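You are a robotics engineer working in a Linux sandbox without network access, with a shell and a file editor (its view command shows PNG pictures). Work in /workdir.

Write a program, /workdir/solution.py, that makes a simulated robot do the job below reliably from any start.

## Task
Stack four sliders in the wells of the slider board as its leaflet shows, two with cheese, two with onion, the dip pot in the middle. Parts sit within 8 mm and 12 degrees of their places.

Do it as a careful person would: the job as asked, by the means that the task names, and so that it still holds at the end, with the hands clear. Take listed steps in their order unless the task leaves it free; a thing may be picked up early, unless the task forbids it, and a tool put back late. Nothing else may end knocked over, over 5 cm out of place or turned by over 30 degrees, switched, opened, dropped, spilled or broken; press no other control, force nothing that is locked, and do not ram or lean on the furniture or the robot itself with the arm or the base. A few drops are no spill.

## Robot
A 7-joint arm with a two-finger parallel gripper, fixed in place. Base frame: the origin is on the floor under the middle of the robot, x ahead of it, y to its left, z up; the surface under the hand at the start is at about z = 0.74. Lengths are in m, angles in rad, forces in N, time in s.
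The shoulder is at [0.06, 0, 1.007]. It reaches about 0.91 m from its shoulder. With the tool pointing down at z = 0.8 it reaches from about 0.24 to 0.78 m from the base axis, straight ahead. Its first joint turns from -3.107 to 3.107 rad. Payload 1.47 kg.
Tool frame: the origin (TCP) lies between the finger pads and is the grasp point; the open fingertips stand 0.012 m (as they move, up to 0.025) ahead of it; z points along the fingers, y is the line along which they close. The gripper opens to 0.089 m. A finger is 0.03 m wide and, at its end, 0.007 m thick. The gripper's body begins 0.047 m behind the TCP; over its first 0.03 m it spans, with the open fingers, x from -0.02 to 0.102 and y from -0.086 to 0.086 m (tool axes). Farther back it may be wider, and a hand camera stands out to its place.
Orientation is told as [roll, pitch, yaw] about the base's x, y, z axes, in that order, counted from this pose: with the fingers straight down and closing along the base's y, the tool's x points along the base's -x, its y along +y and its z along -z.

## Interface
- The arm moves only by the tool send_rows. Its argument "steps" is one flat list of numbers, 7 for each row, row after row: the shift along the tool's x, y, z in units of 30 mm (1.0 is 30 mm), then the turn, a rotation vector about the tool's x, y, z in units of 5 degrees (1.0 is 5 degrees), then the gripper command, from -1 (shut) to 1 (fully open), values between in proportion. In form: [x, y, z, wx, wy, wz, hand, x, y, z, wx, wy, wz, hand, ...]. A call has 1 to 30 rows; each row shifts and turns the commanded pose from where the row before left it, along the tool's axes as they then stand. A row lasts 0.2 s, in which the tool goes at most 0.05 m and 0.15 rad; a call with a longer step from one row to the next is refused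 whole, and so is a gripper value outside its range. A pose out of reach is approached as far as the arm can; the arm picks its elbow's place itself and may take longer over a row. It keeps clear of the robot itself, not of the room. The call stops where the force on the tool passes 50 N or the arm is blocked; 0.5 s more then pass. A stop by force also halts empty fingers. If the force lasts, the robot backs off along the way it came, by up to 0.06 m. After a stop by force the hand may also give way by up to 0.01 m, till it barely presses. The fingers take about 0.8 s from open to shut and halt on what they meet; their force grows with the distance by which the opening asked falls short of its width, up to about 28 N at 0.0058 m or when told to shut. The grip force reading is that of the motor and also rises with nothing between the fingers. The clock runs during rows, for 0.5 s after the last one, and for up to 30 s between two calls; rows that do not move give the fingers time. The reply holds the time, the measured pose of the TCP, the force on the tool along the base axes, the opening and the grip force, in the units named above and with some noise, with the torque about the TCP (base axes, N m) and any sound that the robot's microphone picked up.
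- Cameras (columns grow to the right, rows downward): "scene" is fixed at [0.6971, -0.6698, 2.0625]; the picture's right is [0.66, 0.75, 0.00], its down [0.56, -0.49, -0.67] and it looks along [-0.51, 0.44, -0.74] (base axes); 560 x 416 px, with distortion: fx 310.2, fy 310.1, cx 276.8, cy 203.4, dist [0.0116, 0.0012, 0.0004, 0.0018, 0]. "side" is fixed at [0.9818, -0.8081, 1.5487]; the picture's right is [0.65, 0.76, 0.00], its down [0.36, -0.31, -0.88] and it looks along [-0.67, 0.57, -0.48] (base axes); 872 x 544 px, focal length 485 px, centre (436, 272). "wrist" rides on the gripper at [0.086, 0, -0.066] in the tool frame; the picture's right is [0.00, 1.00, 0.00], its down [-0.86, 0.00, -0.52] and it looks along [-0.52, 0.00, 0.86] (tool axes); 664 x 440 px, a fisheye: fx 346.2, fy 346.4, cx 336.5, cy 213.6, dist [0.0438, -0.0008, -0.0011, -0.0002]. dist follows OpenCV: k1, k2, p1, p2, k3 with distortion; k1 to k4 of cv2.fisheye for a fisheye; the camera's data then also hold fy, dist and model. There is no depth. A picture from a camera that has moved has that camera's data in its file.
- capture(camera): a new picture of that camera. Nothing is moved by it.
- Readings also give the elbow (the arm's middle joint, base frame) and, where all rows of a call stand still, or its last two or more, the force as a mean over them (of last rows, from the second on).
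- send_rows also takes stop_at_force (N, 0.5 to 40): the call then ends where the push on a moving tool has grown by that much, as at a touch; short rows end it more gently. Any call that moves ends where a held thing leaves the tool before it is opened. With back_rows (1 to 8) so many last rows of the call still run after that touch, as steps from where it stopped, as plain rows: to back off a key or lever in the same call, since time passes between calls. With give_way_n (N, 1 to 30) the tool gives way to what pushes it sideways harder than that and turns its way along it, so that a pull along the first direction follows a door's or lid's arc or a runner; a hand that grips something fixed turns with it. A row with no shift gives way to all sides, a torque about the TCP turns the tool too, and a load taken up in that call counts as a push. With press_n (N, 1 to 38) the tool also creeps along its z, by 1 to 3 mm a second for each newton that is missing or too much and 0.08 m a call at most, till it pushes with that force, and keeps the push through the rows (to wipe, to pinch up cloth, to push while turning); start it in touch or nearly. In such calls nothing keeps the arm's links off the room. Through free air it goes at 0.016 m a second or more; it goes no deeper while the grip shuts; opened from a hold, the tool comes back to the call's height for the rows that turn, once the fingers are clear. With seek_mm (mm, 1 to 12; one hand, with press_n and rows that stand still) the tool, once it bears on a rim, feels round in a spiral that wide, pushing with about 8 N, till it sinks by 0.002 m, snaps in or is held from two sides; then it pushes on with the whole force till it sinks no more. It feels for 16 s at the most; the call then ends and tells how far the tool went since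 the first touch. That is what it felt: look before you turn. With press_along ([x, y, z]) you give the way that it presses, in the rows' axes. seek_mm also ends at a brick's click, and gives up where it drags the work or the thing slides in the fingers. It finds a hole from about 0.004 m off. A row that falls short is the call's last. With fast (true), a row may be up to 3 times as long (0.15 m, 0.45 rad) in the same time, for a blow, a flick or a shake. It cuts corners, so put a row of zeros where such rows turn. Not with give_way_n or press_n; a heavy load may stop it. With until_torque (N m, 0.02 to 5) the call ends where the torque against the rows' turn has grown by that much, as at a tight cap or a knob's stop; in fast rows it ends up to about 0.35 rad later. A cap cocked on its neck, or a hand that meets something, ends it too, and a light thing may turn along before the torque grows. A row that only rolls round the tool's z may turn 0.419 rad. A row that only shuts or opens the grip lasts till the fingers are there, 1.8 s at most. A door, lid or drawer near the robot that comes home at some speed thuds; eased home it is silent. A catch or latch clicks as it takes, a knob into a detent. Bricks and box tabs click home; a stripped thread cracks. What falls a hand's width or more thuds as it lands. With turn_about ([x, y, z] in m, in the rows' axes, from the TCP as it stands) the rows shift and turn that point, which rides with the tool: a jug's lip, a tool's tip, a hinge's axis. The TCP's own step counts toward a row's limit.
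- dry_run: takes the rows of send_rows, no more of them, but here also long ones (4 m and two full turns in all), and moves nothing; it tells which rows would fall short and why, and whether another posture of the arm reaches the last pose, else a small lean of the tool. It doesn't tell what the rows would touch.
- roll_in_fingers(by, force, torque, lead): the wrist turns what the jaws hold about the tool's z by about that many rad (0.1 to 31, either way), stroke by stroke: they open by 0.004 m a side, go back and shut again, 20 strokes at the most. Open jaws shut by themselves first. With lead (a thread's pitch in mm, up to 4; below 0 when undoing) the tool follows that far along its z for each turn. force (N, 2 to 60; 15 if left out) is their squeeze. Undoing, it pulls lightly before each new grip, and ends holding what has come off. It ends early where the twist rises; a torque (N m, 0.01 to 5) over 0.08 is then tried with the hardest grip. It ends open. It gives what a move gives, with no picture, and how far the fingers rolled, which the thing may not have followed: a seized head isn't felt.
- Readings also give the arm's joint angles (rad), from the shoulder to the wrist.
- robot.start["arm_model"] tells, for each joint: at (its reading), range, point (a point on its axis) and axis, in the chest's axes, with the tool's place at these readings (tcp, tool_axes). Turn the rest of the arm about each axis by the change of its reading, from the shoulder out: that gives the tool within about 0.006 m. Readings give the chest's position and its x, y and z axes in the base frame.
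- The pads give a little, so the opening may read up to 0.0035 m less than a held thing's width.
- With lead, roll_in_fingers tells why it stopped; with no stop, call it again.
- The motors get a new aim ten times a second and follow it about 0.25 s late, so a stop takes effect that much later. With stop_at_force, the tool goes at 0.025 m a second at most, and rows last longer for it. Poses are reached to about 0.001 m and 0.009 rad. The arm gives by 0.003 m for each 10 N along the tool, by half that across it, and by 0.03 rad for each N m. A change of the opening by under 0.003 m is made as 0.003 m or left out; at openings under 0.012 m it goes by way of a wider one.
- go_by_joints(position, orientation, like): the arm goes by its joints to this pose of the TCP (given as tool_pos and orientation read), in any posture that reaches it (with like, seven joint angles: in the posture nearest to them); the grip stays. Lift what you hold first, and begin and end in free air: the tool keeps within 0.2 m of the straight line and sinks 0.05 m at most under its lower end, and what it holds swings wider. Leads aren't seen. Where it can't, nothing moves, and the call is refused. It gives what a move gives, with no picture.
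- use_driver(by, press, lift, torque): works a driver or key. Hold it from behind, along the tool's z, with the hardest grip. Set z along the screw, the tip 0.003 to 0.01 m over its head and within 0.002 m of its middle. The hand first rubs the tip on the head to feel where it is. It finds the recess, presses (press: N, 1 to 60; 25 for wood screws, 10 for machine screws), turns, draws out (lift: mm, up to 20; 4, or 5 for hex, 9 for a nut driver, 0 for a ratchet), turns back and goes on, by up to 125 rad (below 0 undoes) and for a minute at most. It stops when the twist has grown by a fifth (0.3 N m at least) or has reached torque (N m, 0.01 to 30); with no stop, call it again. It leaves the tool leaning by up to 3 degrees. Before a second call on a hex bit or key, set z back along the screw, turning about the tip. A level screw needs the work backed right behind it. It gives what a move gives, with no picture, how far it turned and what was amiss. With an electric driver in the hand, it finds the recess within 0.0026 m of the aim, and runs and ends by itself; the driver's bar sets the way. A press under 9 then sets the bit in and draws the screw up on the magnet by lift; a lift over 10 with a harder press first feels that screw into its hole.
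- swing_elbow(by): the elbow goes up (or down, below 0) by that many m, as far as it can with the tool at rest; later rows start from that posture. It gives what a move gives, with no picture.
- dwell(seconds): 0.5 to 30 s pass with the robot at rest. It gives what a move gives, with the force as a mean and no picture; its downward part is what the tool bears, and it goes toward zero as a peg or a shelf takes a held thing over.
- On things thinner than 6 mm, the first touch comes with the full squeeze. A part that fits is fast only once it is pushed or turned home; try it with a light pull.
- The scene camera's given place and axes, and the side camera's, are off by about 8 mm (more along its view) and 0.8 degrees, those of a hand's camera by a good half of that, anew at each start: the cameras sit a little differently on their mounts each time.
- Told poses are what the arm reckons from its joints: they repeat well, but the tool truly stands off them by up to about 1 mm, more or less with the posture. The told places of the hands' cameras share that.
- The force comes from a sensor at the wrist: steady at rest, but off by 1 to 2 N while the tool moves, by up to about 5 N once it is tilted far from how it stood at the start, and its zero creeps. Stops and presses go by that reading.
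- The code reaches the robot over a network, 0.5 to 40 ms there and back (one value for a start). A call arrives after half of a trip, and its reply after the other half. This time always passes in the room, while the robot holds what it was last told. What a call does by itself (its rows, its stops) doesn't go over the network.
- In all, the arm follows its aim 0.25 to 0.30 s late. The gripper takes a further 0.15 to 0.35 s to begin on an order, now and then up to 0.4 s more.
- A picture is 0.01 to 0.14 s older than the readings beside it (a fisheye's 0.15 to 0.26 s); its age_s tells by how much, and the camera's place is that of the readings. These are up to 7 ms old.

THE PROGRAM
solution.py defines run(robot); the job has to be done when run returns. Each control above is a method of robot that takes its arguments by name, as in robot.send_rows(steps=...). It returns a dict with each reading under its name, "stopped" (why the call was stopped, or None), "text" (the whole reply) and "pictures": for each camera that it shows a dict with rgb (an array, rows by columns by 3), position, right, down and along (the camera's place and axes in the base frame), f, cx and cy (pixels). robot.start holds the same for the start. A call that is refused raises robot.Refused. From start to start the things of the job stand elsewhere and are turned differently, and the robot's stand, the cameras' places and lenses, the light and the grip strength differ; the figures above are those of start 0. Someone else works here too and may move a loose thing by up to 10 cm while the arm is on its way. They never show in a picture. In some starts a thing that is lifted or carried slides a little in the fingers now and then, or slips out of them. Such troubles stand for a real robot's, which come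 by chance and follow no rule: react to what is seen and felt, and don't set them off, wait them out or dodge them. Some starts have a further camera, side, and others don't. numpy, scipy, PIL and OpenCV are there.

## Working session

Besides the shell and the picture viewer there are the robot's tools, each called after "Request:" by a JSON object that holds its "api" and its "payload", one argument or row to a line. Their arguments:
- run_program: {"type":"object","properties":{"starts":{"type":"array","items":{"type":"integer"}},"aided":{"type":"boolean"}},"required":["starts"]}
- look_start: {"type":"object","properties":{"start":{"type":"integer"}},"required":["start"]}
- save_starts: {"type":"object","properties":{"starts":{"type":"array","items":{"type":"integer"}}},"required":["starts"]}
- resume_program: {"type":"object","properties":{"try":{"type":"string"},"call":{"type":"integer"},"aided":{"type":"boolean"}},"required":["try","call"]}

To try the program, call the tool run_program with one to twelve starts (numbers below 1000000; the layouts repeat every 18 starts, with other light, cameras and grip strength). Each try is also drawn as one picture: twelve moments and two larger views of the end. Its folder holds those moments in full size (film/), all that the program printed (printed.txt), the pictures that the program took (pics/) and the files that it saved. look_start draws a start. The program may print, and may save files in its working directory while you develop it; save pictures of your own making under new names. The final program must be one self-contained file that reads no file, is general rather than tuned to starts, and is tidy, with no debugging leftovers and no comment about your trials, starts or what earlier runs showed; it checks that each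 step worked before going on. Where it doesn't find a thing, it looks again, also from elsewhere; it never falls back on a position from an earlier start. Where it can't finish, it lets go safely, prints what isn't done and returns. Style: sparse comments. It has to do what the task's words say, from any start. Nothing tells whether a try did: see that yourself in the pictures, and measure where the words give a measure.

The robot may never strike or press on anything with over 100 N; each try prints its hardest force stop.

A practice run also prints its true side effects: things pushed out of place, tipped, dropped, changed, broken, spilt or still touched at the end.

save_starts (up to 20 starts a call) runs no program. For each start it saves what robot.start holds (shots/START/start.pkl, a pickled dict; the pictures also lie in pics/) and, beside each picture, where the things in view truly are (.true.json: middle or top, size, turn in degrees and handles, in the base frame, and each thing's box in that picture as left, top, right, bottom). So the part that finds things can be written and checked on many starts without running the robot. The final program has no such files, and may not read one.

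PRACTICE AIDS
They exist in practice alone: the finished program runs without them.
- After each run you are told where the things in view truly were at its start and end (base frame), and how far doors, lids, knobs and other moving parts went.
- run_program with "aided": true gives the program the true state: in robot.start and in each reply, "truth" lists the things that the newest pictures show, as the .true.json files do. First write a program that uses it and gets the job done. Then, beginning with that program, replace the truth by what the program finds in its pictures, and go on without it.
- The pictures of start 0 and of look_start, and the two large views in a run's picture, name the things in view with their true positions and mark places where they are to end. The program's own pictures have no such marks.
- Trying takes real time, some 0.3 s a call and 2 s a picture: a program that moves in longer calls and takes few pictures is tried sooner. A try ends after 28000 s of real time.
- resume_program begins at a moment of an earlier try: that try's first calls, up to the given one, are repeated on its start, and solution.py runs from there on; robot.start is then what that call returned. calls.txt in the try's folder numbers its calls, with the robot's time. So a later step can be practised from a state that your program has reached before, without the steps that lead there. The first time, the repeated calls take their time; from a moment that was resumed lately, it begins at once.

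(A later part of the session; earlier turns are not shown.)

View /workdir/v/wrist0.png

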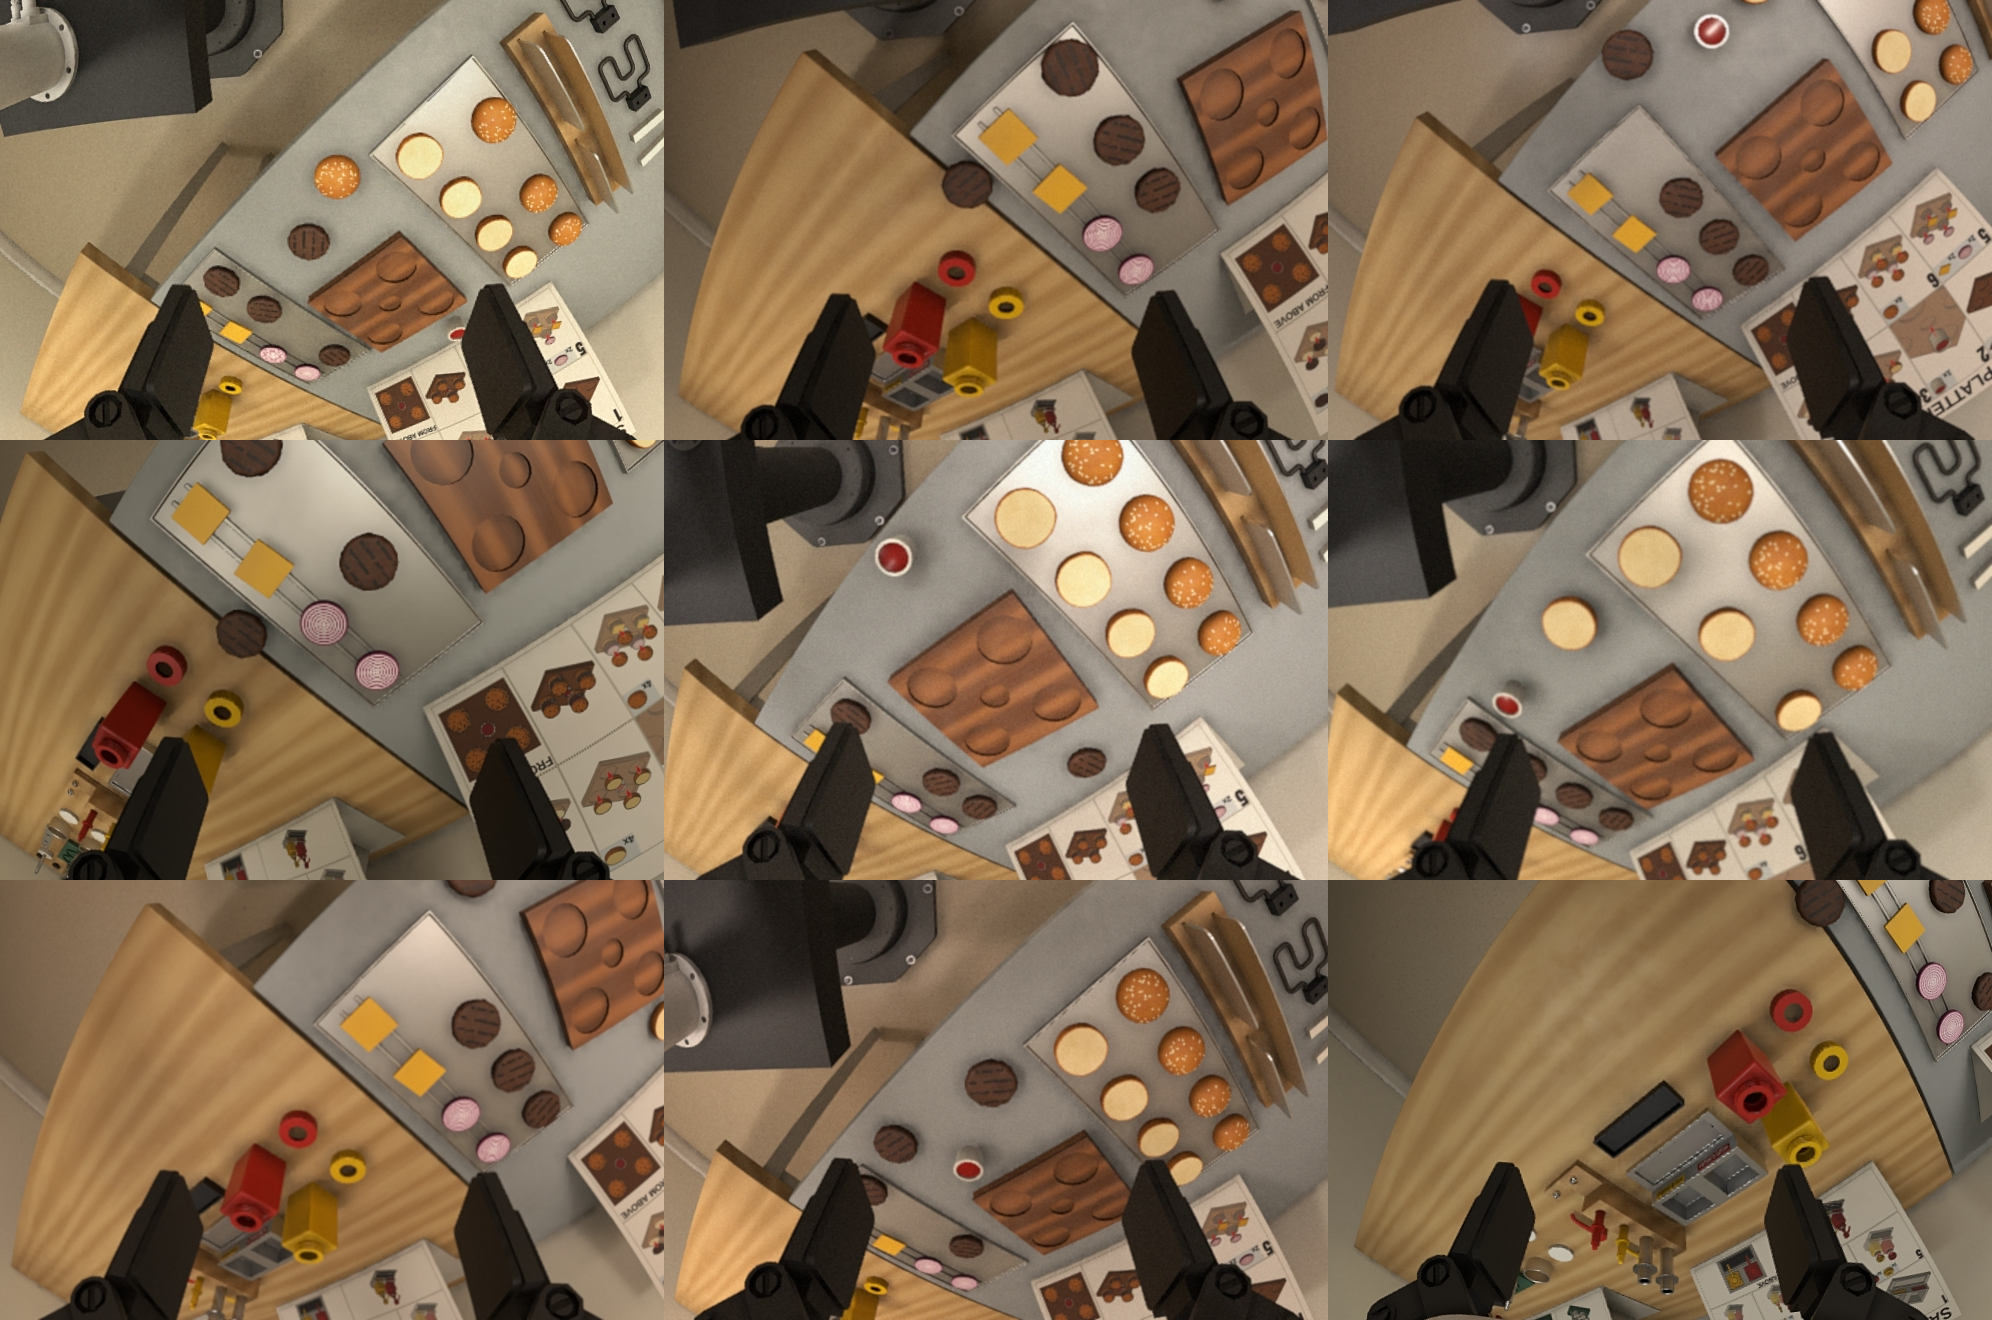

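View /workdir/v/wrist1.png

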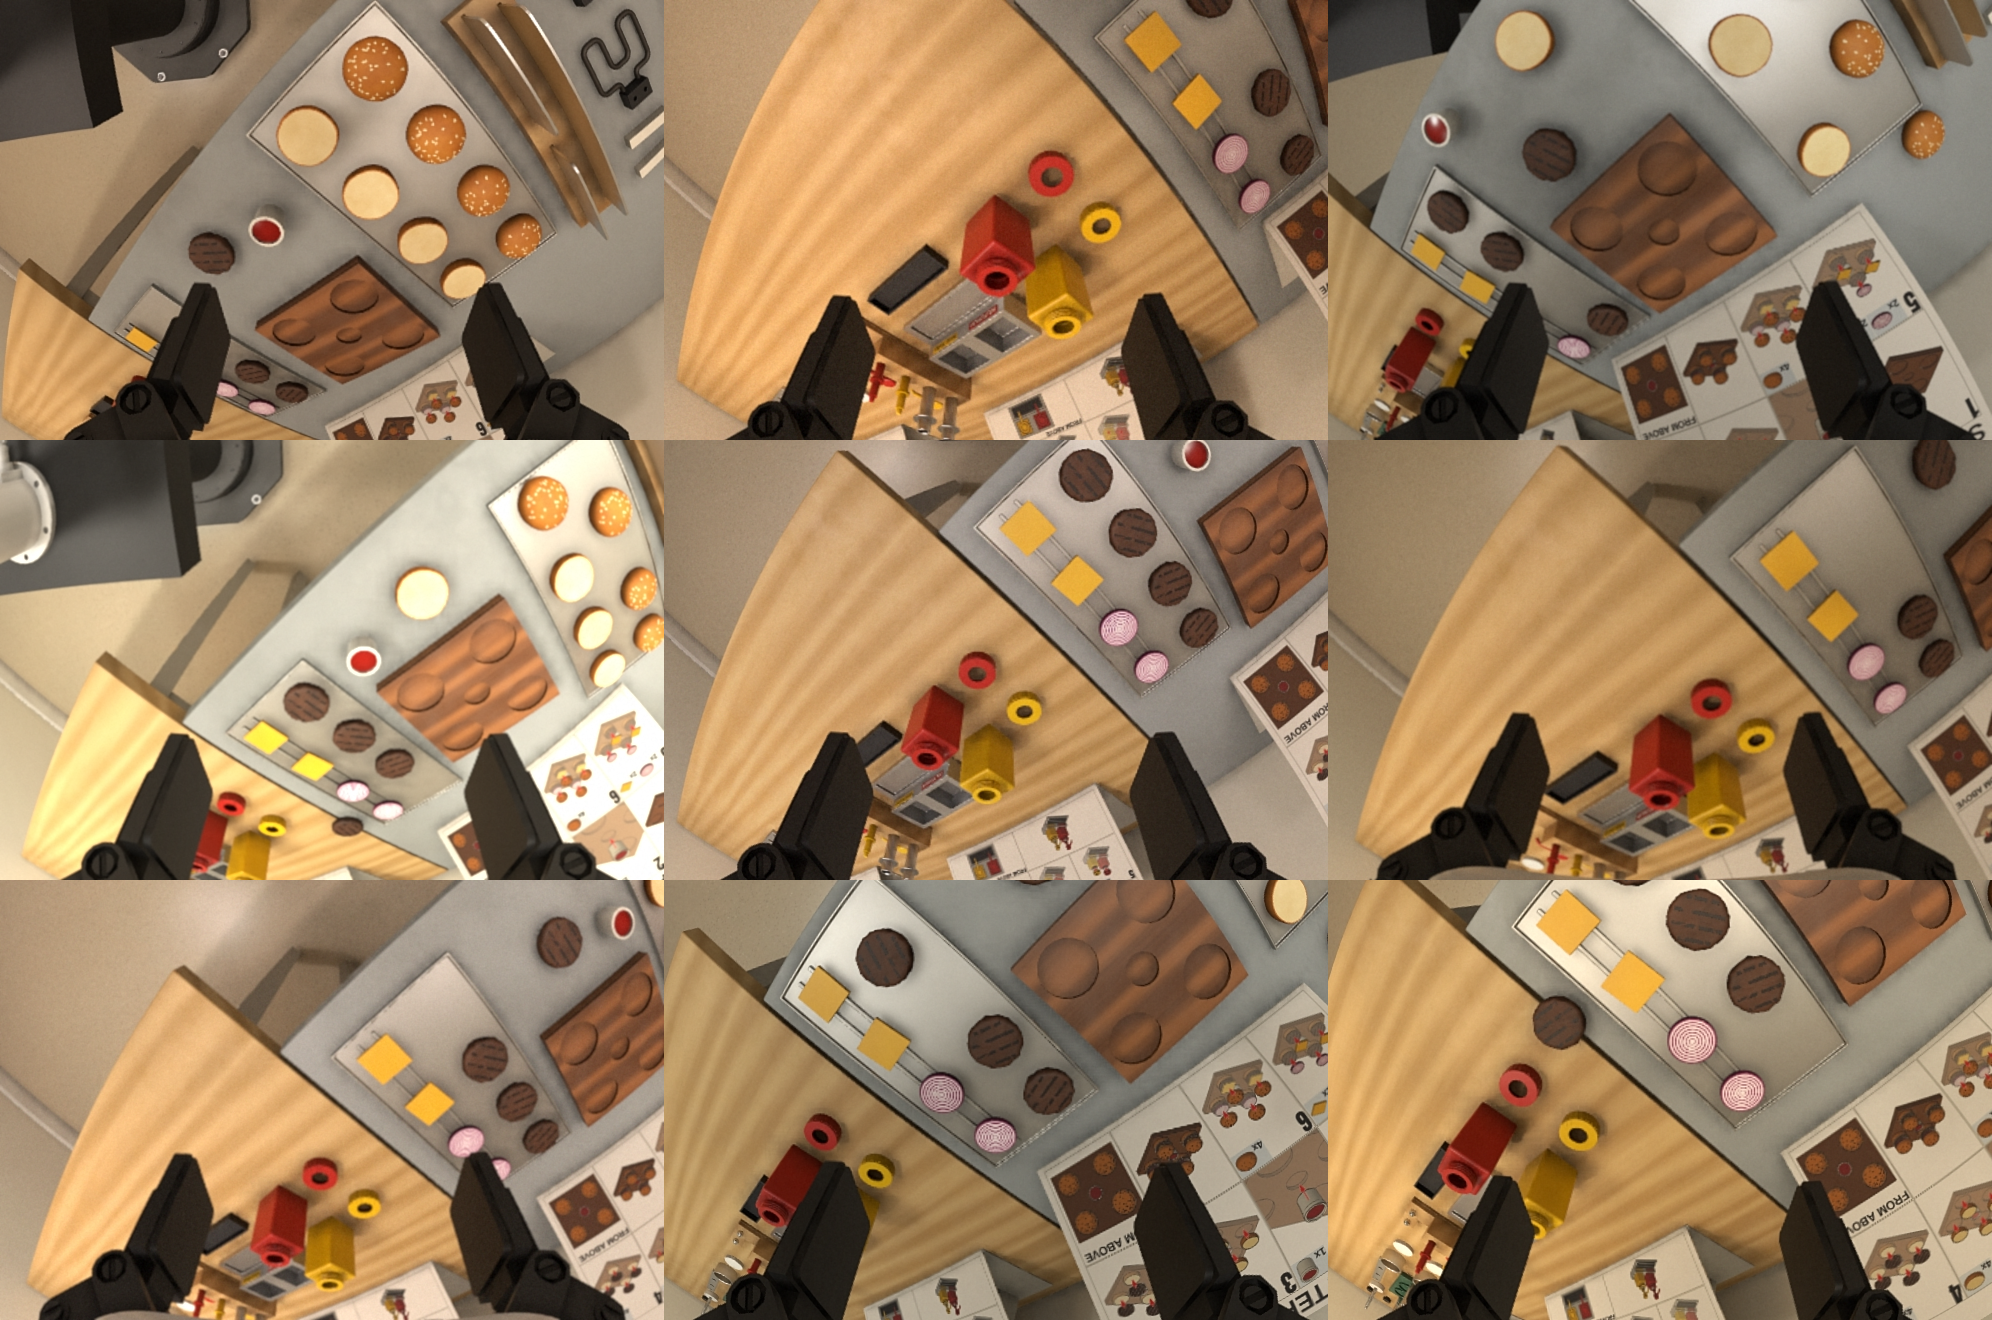

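Request:
{"api": "look_start", "payload": {
  "start": 11
}}

```text
time: 0.0
tool_pos: [0.2431, 0.455, 1.0016]
orientation: [0.0, 0.0, 0.0]
contact_force: [0.0, 0.0, 0.0]
ft_torque: [0.0, 0.0, 0.0]
grip_width: 0.0888
gripper_force: 0.0
joint angles: [1.18, 0.049, 0.007, 1.883, 0.0, 1.21, -1.953]
elbow: [0.0849, 0.062, 1.297]
chest position: [0.0002, 0.0001, 1.0071]
chest axes: [[1.0, 0.0, 0.0], [0.0, 1.0, 0.0], [0.0, 0.0, 1.0]]
pictures: runs/002_start11/pics/000_scene.png, runs/002_start11/pics/000_wrist.png, runs/002_start11/pics/000_side.png
```

```bash
cd /workdir; python3 -c "
import cv2,numpy as np
ims=[cv2.resize(cv2.imread(f'shots/{s}/pics/000_scene.png'),(560,416)) for s in range(18)]
cv2.imwrite('v/scene0.png',np.vstack([np.hstack(ims[4*r:4*r+4]) for r in range(4)]))
im=cv2.imread('shots/0/pics/000_side.png')
cv2.imwrite('v/a.png',cv2.resize(im[180:400,540:860],None,fx=4,fy=4,interpolation=cv2.INTER_CUBIC))
"
```

```text
(no output)
```

View /workdir/v/scene0.png

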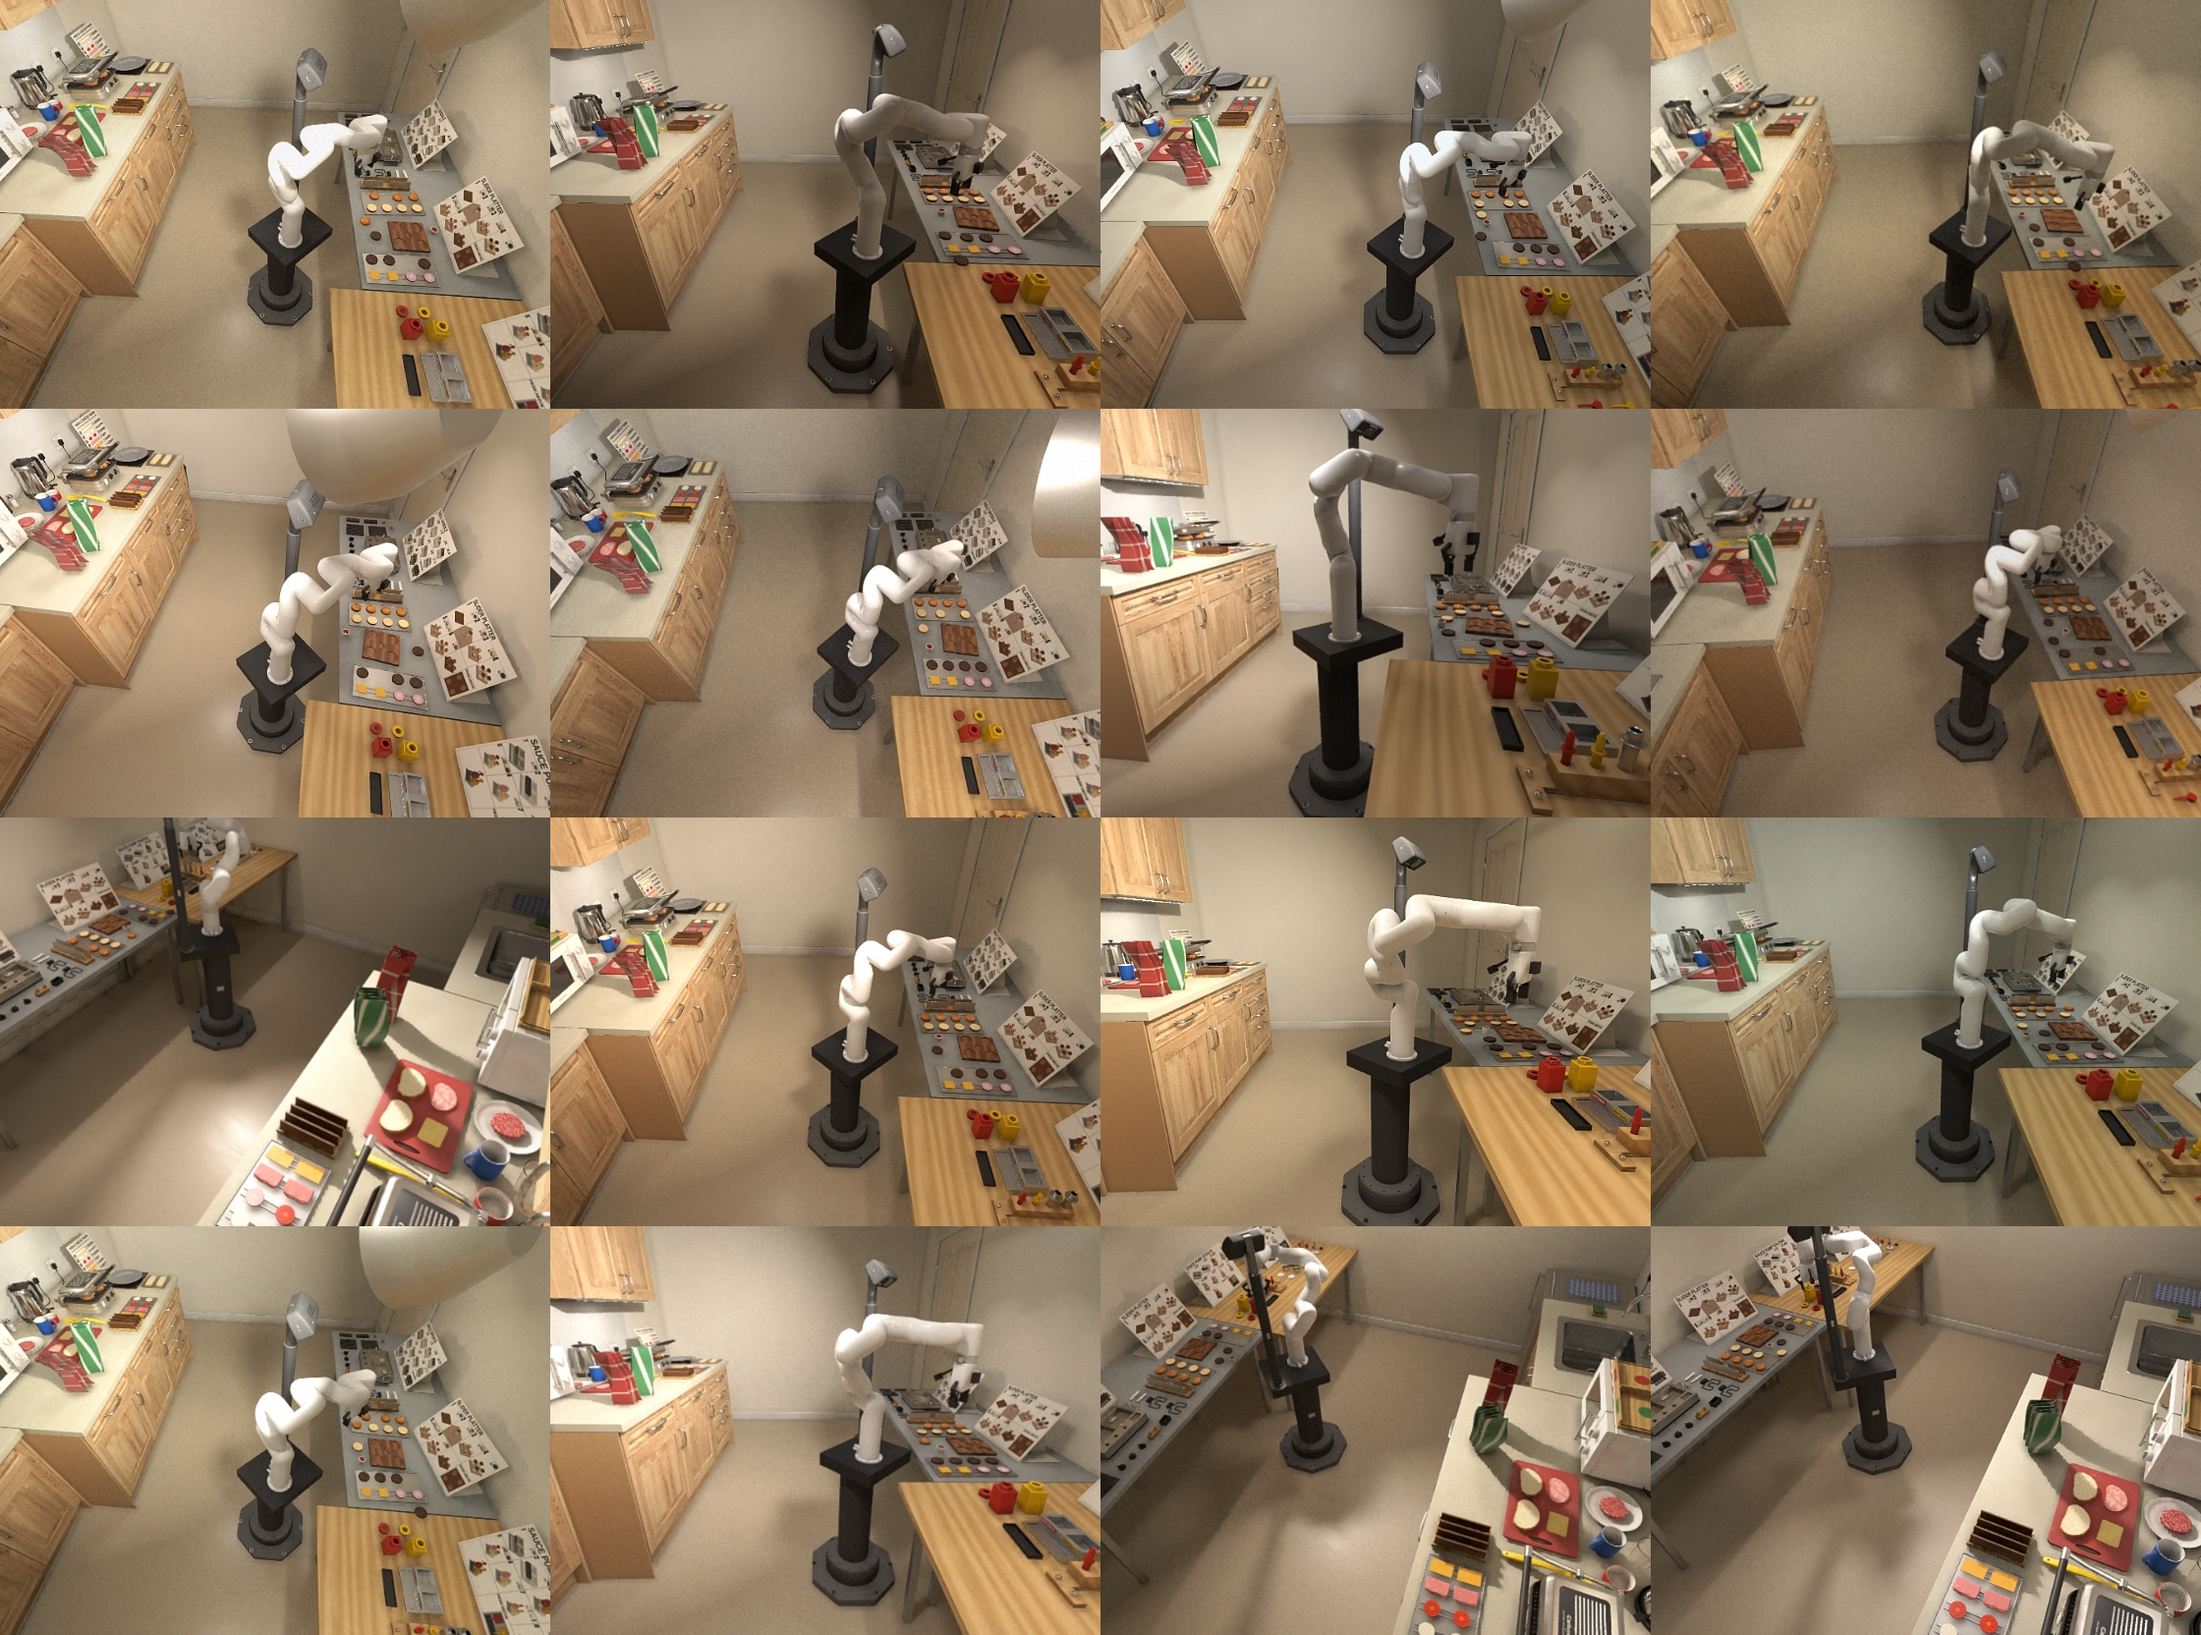

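View /workdir/v/a.png

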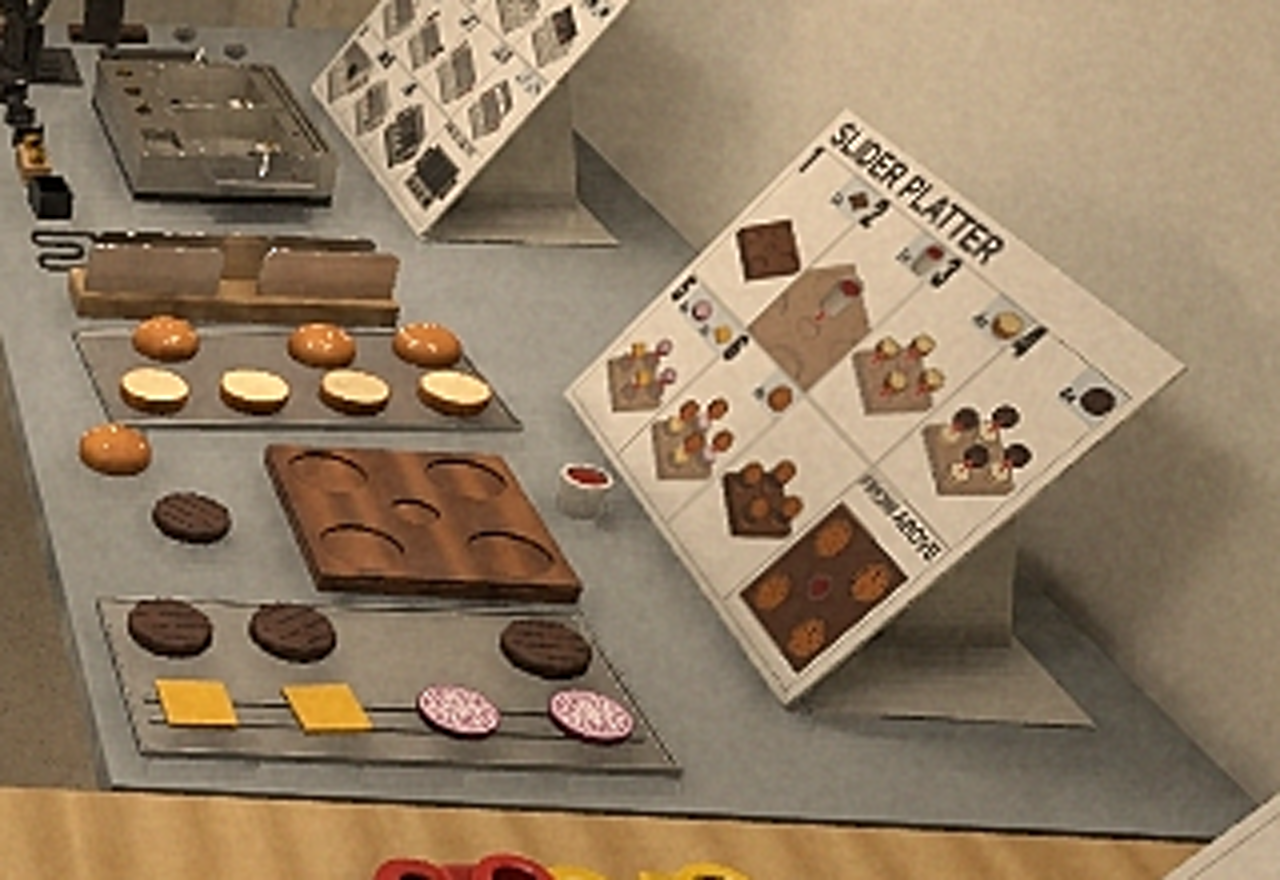

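View /workdir/runs/002_start11/pics/000_wrist.png

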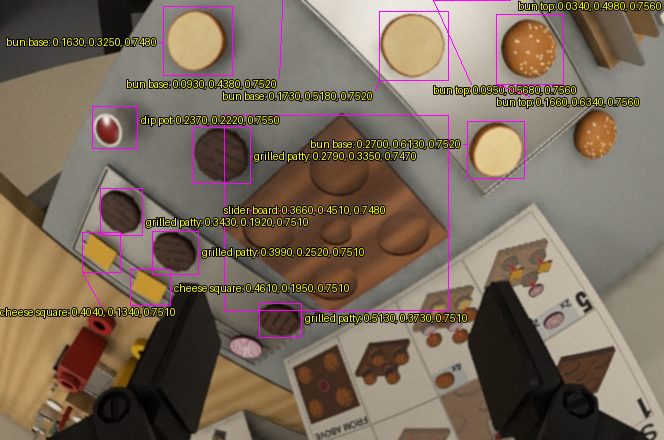

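```bash
cd /workdir; ls -R runs | head -30; python3 -c "
import pickle, json, numpy as np, cv2
for s in range(18):
    T={}
    for c in ['scene','wrist','side']:
        for t in json.load(open(f'shots/{s}/pics/000_{c}.true.json'))['things']:
            T[(t['name'],tuple(t['centre']))]=t
    b=[t for t in T.values() if t['name']=='slider board'][0]
    ch=[t for t in T.values() if t['name']=='cheese square']
    d=np.array(ch[1]['centre'][:2])-np.array(ch[0]['centre'][:2]); a=np.arctan2(d[1],d[0])
    u=np.array([np.cos(a),np.sin(a)]); v=np.array([-u[1],u[0]])
    o=np.array(ch[0]['centre'][:2])
    print(s,'dir',round(np.degrees(a)),'board',b['yaw'],b['centre'],'rel',np.round([(b['centre'][:2]-o)@u,(b['centre'][:2]-o)@v],3), 'cheese',[t['yaw'] for t in ch], 'maxr', round(max(np.hypot(t['centre'][0]-.06,t['centre'][1]) for t in T.values()),3),'minr', round(min(np.hypot(t['centre'][0]-.06,t['centre'][1]) for t in T.values()),3))
    for t in T.values():
        if t['foot_top_z'][0]<0.7425 and t is not b: print('      ',t['name'],t['centre'],np.round([(t['centre'][:2]-o)@u,(t['centre'][:2]-o)@v],3),t['tilt'])
"
```

```text
runs:
002_start11

runs/002_start11:
pics

runs/002_start11/pics:
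000_scene.json
000_scene.png
000_side.json
000_side.png
000_wrist.json
000_wrist.png
0 dir 45 board -46.0 [0.455, 0.466, 0.748] rel [0.209 0.237] cheese [-44.0, -38.0] maxr 0.751 minr 0.414
       dip pot [0.524, 0.59, 0.755] [0.346 0.274] 0
       bun top [0.247, 0.383, 0.752] [0.004 0.327] 0
       grilled patty [0.344, 0.345, 0.747] [0.045 0.231] 0
1 dir 44 board -55.0 [0.261, 0.573, 0.748] rel [0.178 0.251] cheese [-46.0, -40.0] maxr 0.77 minr 0.365
       dip pot [0.128, 0.49, 0.755] [0.025 0.283] 0
       grilled patty [0.363, 0.224, 0.747] [ 0.009 -0.071] 0
2 dir 41 board -45.0 [0.377, 0.546, 0.748] rel [0.15  0.249] cheese [-49.0, -43.0] maxr 0.729 minr 0.372
       dip pot [0.23, 0.405, 0.755] [-0.054  0.239] 0
       grilled patty [0.257, 0.316, 0.747] [-0.092  0.155] 0
       bun base [0.169, 0.452, 0.748] [-0.069  0.315] 0
3 dir 45 board -141.0 [0.332, 0.435, 0.748] rel [0.179 0.242] cheese [-45.0, -39.0] maxr 0.617 minr 0.323
       dip pot [0.157, 0.32, 0.755] [-0.026  0.286] 0
       grilled patty [0.512, 0.164, 0.747] [ 0.112 -0.077] 0
       grilled patty [0.253, 0.288, 0.747] [0.019 0.195] 0
4 dir 41 board -53.0 [0.257, 0.51, 0.748] rel [0.091 0.257] cheese [-49.0, -43.0] maxr 0.737 minr 0.392
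       dip pot [0.09, 0.418, 0.755] [-0.095  0.298] 0
       grilled patty [0.387, 0.64, 0.747] [0.275 0.27 ] 0
5 dir 44 board -53.0 [0.371, 0.467, 0.748] rel [0.177 0.249] cheese [-46.0, -40.0] maxr 0.68 minr 0.372
       dip pot [0.286, 0.296, 0.755] [-0.003  0.183] 0
       bun base [0.194, 0.381, 0.748] [-0.011  0.308] 0
6 dir 46 board -56.0 [0.344, 0.529, 0.748] rel [0.129 0.268] cheese [-43.0, -37.0] maxr 0.758 minr 0.412
       dip pot [0.215, 0.383, 0.755] [-0.065  0.261] 0
       bun base [0.174, 0.469, 0.748] [-0.031  0.35 ] 0
       grilled patty [0.284, 0.346, 0.747] [-0.045  0.185] 0
       bun base [0.416, 0.669, 0.748] [0.28  0.312] 0
7 dir 46 board -52.0 [0.373, 0.5, 0.748] rel [0.202 0.271] cheese [-44.0, -38.0] maxr 0.715 minr 0.349
       dip pot [0.289, 0.373, 0.755] [0.052 0.244] 0
       grilled patty [0.181, 0.401, 0.747] [-0.002  0.342] 0
       grilled patty [0.269, 0.28, 0.747] [-0.029  0.195] 0
8 dir 45 board -47.0 [0.282, 0.598, 0.748] rel [0.204 0.245] cheese [-45.0, -39.0] maxr 0.751 minr 0.369
       dip pot [0.191, 0.501, 0.755] [0.071 0.24 ] 0
       grilled patty [0.353, 0.224, 0.747] [-0.007 -0.071] 0
       bun top [0.115, 0.471, 0.752] [-0.004  0.272] 0
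9 dir 44 board 132.0 [0.451, 0.493, 0.748] rel [0.194 0.266] cheese [-46.0, -40.0] maxr 0.693 minr 0.422
       dip pot [0.274, 0.406, 0.755] [0.006 0.327] 0
       grilled patty [0.321, 0.331, 0.747] [-0.013  0.24 ] 0
10 dir 46 board -52.0 [0.311, 0.562, 0.748] rel [0.174 0.249] cheese [-43.0, -37.0] maxr 0.715 minr 0.407
       dip pot [0.178, 0.496, 0.755] [0.035 0.3  ] 0
       bun base [0.108, 0.431, 0.748] [-0.061  0.306] 0
       grilled patty [0.24, 0.409, 0.747] [0.014 0.196] 0
11 dir 47 board -48.0 [0.366, 0.451, 0.748] rel [0.206 0.244] cheese [-43.0, -37.0] maxr 0.648 minr 0.284
       dip pot [0.237, 0.222, 0.755] [-0.05   0.182] 0
       bun base [0.163, 0.325, 0.748] [-0.025  0.306] 0
       grilled patty [0.279, 0.335, 0.747] [0.062 0.229] 0
12 dir 46 board -47.0 [0.308, 0.556, 0.748] rel [0.142 0.24 ] cheese [-44.0, -38.0] maxr 0.786 minr 0.433
       dip pot [0.252, 0.411, 0.755] [-0.002  0.18 ] 0
       bun base [0.181, 0.47, 0.748] [-0.008  0.273] 0
       grilled patty [0.618, 0.402, 0.747] [ 0.244 -0.091] 0
13 dir 45 board -48.0 [0.354, 0.45, 0.748] rel [0.223 0.242] cheese [-45.0, -39.0] maxr 0.654 minr 0.308
       dip pot [0.272, 0.295, 0.755] [0.055 0.192] 0
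       bun top [0.168, 0.343, 0.752] [0.017 0.3  ] 0
14 dir 45 board -43.0 [0.428, 0.526, 0.748] rel [0.213 0.247] cheese [-44.0, -38.0] maxr 0.748 minr 0.386
       dip pot [0.222, 0.35, 0.755] [-0.057  0.271] 0
       grilled patty [0.256, 0.424, 0.747] [0.02  0.298] 0
       grilled patty [0.334, 0.356, 0.747] [0.026 0.195] 0
15 dir 45 board -46.0 [0.458, 0.561, 0.748] rel [0.207 0.241] cheese [-45.0, -39.0] maxr 0.753 minr 0.474
       dip pot [0.306, 0.5, 0.755] [0.057 0.307] 0
       bun base [0.226, 0.444, 0.748] [-0.039  0.325] 0
       grilled patty [0.343, 0.433, 0.747] [0.035 0.234] 0
16 dir 45 board -41.0 [0.419, 0.43, 0.748] rel [0.21  0.241] cheese [-45.0, -39.0] maxr 0.678 minr 0.34
       dip pot [0.24, 0.289, 0.755] [-0.016  0.27 ] 0
       grilled patty [0.319, 0.322, 0.747] [0.063 0.237] 0
17 dir 45 board -47.0 [0.287, 0.528, 0.748] rel [0.161 0.24 ] cheese [-45.0, -39.0] maxr 0.747 minr 0.374
       dip pot [0.157, 0.424, 0.755] [-0.004  0.259] 0
       bun base [0.217, 0.351, 0.748] [-0.013  0.165] 0
       grilled patty [0.444, 0.225, 0.747] [ 0.058 -0.085] 0
```

```bash
cd /workdir; cat > /tmp/t.py <<'E'
import pickle, numpy as np
d=pickle.load(open('shots/0/start.pkl','rb'))
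c=d['pictures']['side']
def ray(u,v):
    r=c['along']+c['right']*(u-c['cx'])/c['f']+c['down']*(v-c['cy'])/c['f']; return r
B=[]
for u,v in [(682,278.3),(737,356.3)]:
    r=ray(u,v); p=c['position']+r*(0.745-c['position'][2])/r[2]; print(p); B.append(p)
e=B[1]-B[0]; print(np.linalg.norm(e)); e/=np.linalg.norm(e)
for (u,v),b in zip([(751.5,207),(836.5,272)],B):
    r=ray(u,v); t=((b-c['position'])@e)/(r@e); print(c['position']+t*r, np.linalg.norm(c['position']+t*r-b))
E
python3 /tmp/t.py
```

```text
[0.4283111  0.76484831 0.745     ]
[0.72164289 0.45744438 0.745     ]
0.4249008298082908
[0.53492024 0.86657717 1.00812337] 0.30157616120001585
[0.829824   0.56067325 1.00615727] 0.30093599054699716
```

```bash
cd /workdir; cat > solution.py <<'E'
import numpy as np, pickle
from scipy.spatial.transform import Rotation as Rot
R0=np.diag([-1.,1,-1])
CP=np.array([0.086,0,-0.066]); CR=np.array([[0,1,0],[-0.857,0,-0.515],[-0.515,0,0.857]]).T
def rpy(R): return Rot.from_matrix(R@R0.T).as_euler('xyz').tolist()
def cam_pose(pos,along,down):
    a=np.array(along,float); a/=np.linalg.norm(a); d=np.array(down,float); d-=a*(d@a); d/=np.linalg.norm(d)
    C=np.column_stack([np.cross(d,a),d,a]); R=C@CR.T
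    return np.array(pos)-R@CP,R
def run(robot):
    log=[]
    def go(p,R):
        try:
            r=robot.go_by_joints(position=list(map(float,p)),orientation=rpy(R))
            print(r['text'])
            r=robot.dwell(seconds=0.5)
            c=robot.capture(camera='wrist'); print(c['text']); log.append(c)
        except robot.Refused as e: print('refused',e)
    n=np.array([-0.626,-0.598,0.5]); e=np.array([0.69,-0.723,0]); up=np.cross(n,e)
    if up[2]<0: up=-up
    c=np.array([0.628,0.662,0.875])
    for off,dist in [((0,0),0.3),((-0.15,-0.06),0.17),((0.0,-0.06),0.17),((0.13,-0.06),0.17),((-0.1,0.06),0.17),((0.1,0.06),0.17)]:
        t=c+e*off[0]+up*off[1]
        go(*cam_pose(t+n*dist,-n,e))
    for yaw in (-45,-135):
        R=Rot.from_euler('z',yaw,degrees=True).as_matrix()@R0
        go([0.37,0.37,1.1],R)
    pickle.dump(log,open('log.pkl','wb'))
E
```

```text
(no output)
```

Request:
{"api": "run_program", "payload": {
  "starts": [0],
  "aided": true
}}

```text
start 0: the program ran to its end; ended at 26 s after 24 calls; force stops 0; side effects: none; picture: runs/003_start0/film.png
truly, at the start (base frame, m): slider board middle [0.455, 0.466, 0.748], turned -46.0 degrees; dip pot middle [0.524, 0.59, 0.755], turned -137.0 degrees; bun base middle [0.215, 0.48, 0.752], turned 138.0 degrees; grilled patty middle [0.417, 0.209, 0.751], turned 136.0 degrees; cheese square middle [0.477, 0.151, 0.751], turned -44.0 degrees; bun top middle [0.167, 0.568, 0.756], turned -107.0 degrees; bun base middle [0.271, 0.542, 0.752], turned -152.0 degrees; grilled patty middle [0.475, 0.269, 0.751], turned 171.0 degrees; cheese square middle [0.535, 0.21, 0.751], turned -38.0 degrees; bun top middle [0.247, 0.383, 0.752], turned 52.0 degrees; bun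 base middle [0.326, 0.604, 0.752], turned -82.0 degrees; grilled patty middle [0.344, 0.345, 0.747], turned -94.0 degrees; onion slice middle [0.593, 0.269, 0.752], turned -32.0 degrees; bun top middle [0.263, 0.66, 0.756], turned -122.0 degrees; bun base middle [0.381, 0.665, 0.752], turned -12.0 degrees; grilled patty middle [0.597, 0.381, 0.751], turned -51.0 degrees
truly, at the end (base frame, m): slider board middle [0.455, 0.466, 0.748], turned -46.0 degrees; dip pot middle [0.524, 0.59, 0.755], turned -137.0 degrees; bun base middle [0.215, 0.48, 0.752], turned 138.0 degrees; grilled patty middle [0.417, 0.209, 0.751], turned 136.0 degrees; cheese square middle [0.477, 0.151, 0.751], turned -44.0 degrees; bun top middle [0.167, 0.568, 0.756], turned -107.0 degrees; bun base middle [0.271, 0.542, 0.752], turned -152.0 degrees; grilled patty middle [0.475, 0.269, 0.751], turned 171.0 degrees; cheese square middle [0.535, 0.21, 0.751], turned -38.0 degrees; bun top middle [0.247, 0.383, 0.752], turned 52.0 degrees; bun base middle [0.326, 0.604, 0.752], turned -82.0 degrees; grilled patty middle [0.344, 0.345, 0.747], turned -94.0 degrees; onion slice middle [0.593, 0.269, 0.752], turned -32.0 degrees; bun top middle [0.263, 0.66, 0.756], turned -122.0 degrees; bun base middle [0.381, 0.665, 0.752], turned -12.0 degrees; grilled patty middle [0.597, 0.381, 0.751], turned -51.0 degrees
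1.278]
elbow: [0.3138, 0.1448, 1.0621]
chest position: [0.0001, 0.0, 1.0072]
chest axes: [[1.0, 0.0001, 0.0], [-0.0001, 1.0, 0.0], [0.0, 0.0, 1.0]]
taken
time: 8.7
tool_pos: [0.5896, 0.5715, 0.8585]
orientation: [1.108, 0.264, -0.327]
contact_force: [-0.2, -0.5, -0.2]
ft_torque: [0.08, 0.01, -0.04]
grip_width: 0.0887
gripper_force: 0.0
joint angles: [-0.051, 1.482, 1.19, 1.426, -0.977, 0.094, -1.737]
elbow: [0.356, 0.0342, 1.013]
chest position: [0.0001, -0.0001, 1.0072]
chest axes: [[1.0, -0.0002, 0.0], [0.0002, 1.0, 0.0], [0.0, 0.0, 1.0]]
taken
time: 11.1
tool_pos: [0.6804, 0.477, 0.8579]
orientation: [1.107, 0.26, -0.332]
contact_force: [-0.3, -0.2, -0.1]
ft_torque: [0.04, 0.01, -0.07]
grip_width: 0.0887
gripper_force: 0.0
joint angles: [-0.227, 1.585, 1.349, 1.342, -0.761, 0.332, -2.14]
elbow: [0.3571, -0.016, 0.9919]
chest position: [0.0001, 0.0, 1.0072]
chest axes: [[1.0, -0.0001, 0.0], [0.0001, 1.0, 0.0], [0.0, 0.0, 1.0]]
taken
time: 13.7
tool_pos: [0.5635, 0.6854, 0.9613]
orientation: [1.11, 0.26, -0.332]
contact_force: [0.0, -0.1, -0.3]
ft_torque: [0.05, 0.03, -0.02]
grip_width: 0.0887
gripper_force: 0.0
joint angles: [0.328, 1.319, 1.119, 1.072, -0.74, 0.204, -1.691]
elbow: [0.3191, 0.138, 1.058]
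chest position: [0.0001, 0.0001, 1.0072]
chest axes: [[1.0, 0.0002, 0.0], [-0.0002, 1.0, 0.0], [0.0, 0.0, 1.0]]
taken
time: 16.8
tool_pos: [0.7019, 0.5404, 0.962]
orientation: [1.112, 0.258, -0.326]
contact_force: [0.0, 0.0, -0.1]
ft_torque: [0.02, 0.04, -0.03]
grip_width: 0.0887
gripper_force: 0.0
joint angles: [0.047, 1.408, 1.326, 0.99, -0.525, 0.482, -2.162]
elbow: [0.3481, 0.0648, 1.042]
chest position: [0.0001, 0.0, 1.0072]
chest axes: [[1.0, 0.0, 0.0], [0.0, 1.0, 0.0], [0.0, 0.0, 1.0]]
taken
time: 20.9
tool_pos: [0.3696, 0.371, 1.0999]
orientation: [0.002, -0.004, -0.784]
contact_force: [-0.1, 0.0, 0.1]
ft_torque: [0.0, 0.0, -0.01]
grip_width: 0.0887
gripper_force: 0.2
joint angles: [0.653, 0.023, 0.227, 1.634, -0.009, 1.484, -1.477]
elbow: [0.0991, 0.0449, 1.299]
chest position: [0.0001, 0.0, 1.0072]
chest axes: [[1.0, 0.0, 0.0], [0.0, 1.0, 0.0], [0.0, 0.0, 1.0]]
taken
time: 24.5
tool_pos: [0.3702, 0.3703, 1.0999]
orientation: [0.002, 0.0, -2.355]
contact_force: [-0.2, 0.2, 0.1]
ft_torque: [-0.03, -0.03, 0.0]
grip_width: 0.0887
gripper_force: 0.0
joint angles: [0.651, 0.023, 0.227, 1.634, -0.007, 1.484, 0.093]
elbow: [0.099, 0.044, 1.2991]
chest position: [0.0001, 0.0, 1.0072]
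chest axes: [[1.0, 0.0, 0.0], [0.0, 1.0, 0.0], [0.0, 0.0, 1.0]]
taken
```

```bash
cd /workdir; ls runs/003_start0 runs/003_start0/pics; cat runs/003_start0/calls.txt | head -30; python3 -c "
import pickle,cv2,numpy as np
L=pickle.load(open('runs/003_start0/log.pkl','rb'))
ims=[l['pictures']['wrist']['rgb'][:,:,::-1] for l in L]
r=[np.rot90(i,1) for i in ims[:6]]
cv2.imwrite('v/a.png',cv2.resize(np.vstack([np.hstack(r[:3]),np.hstack(r[3:6])]),None,fx=1.4,fy=1.4,interpolation=cv2.INTER_CUBIC))
cv2.imwrite('v/b.png',np.hstack(ims[6:]))
print(L[0].keys(), len(L[0]['truth']))
"
```

```text
runs/003_start0:
calls.txt
film
film.png
log.pkl
pics
printed.txt
solution.py

runs/003_start0/pics:
000_scene.json
000_scene.png
000_side.json
000_side.png
000_wrist.json
000_wrist.png
003_wrist.json
003_wrist.png
007_wrist.json
007_wrist.png
010_wrist.json
010_wrist.png
014_wrist.json
014_wrist.png
017_wrist.json
017_wrist.png
021_wrist.json
021_wrist.png
024_wrist.json
024_wrist.png
028_wrist.json
028_wrist.png
1 3.2 s go_by_joints
2 4.2 s dwell
3 4.2 s capture
4 6.3 s go_by_joints
5 7.4 s dwell
6 7.4 s capture
7 8.7 s go_by_joints
8 9.7 s dwell
9 9.7 s capture
10 11.1 s go_by_joints
11 12.1 s dwell
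12 12.2 s capture
13 13.7 s go_by_joints
14 14.7 s dwell
15 14.7 s capture
16 16.8 s go_by_joints
17 17.8 s dwell
18 17.8 s capture
19 20.9 s go_by_joints
20 22.0 s dwell
21 22.0 s capture
22 24.5 s go_by_joints
23 25.5 s dwell
24 25.6 s capture
dict_keys(['stopped', 'text', 'taken', 'truth', 'pictures']) 16
```

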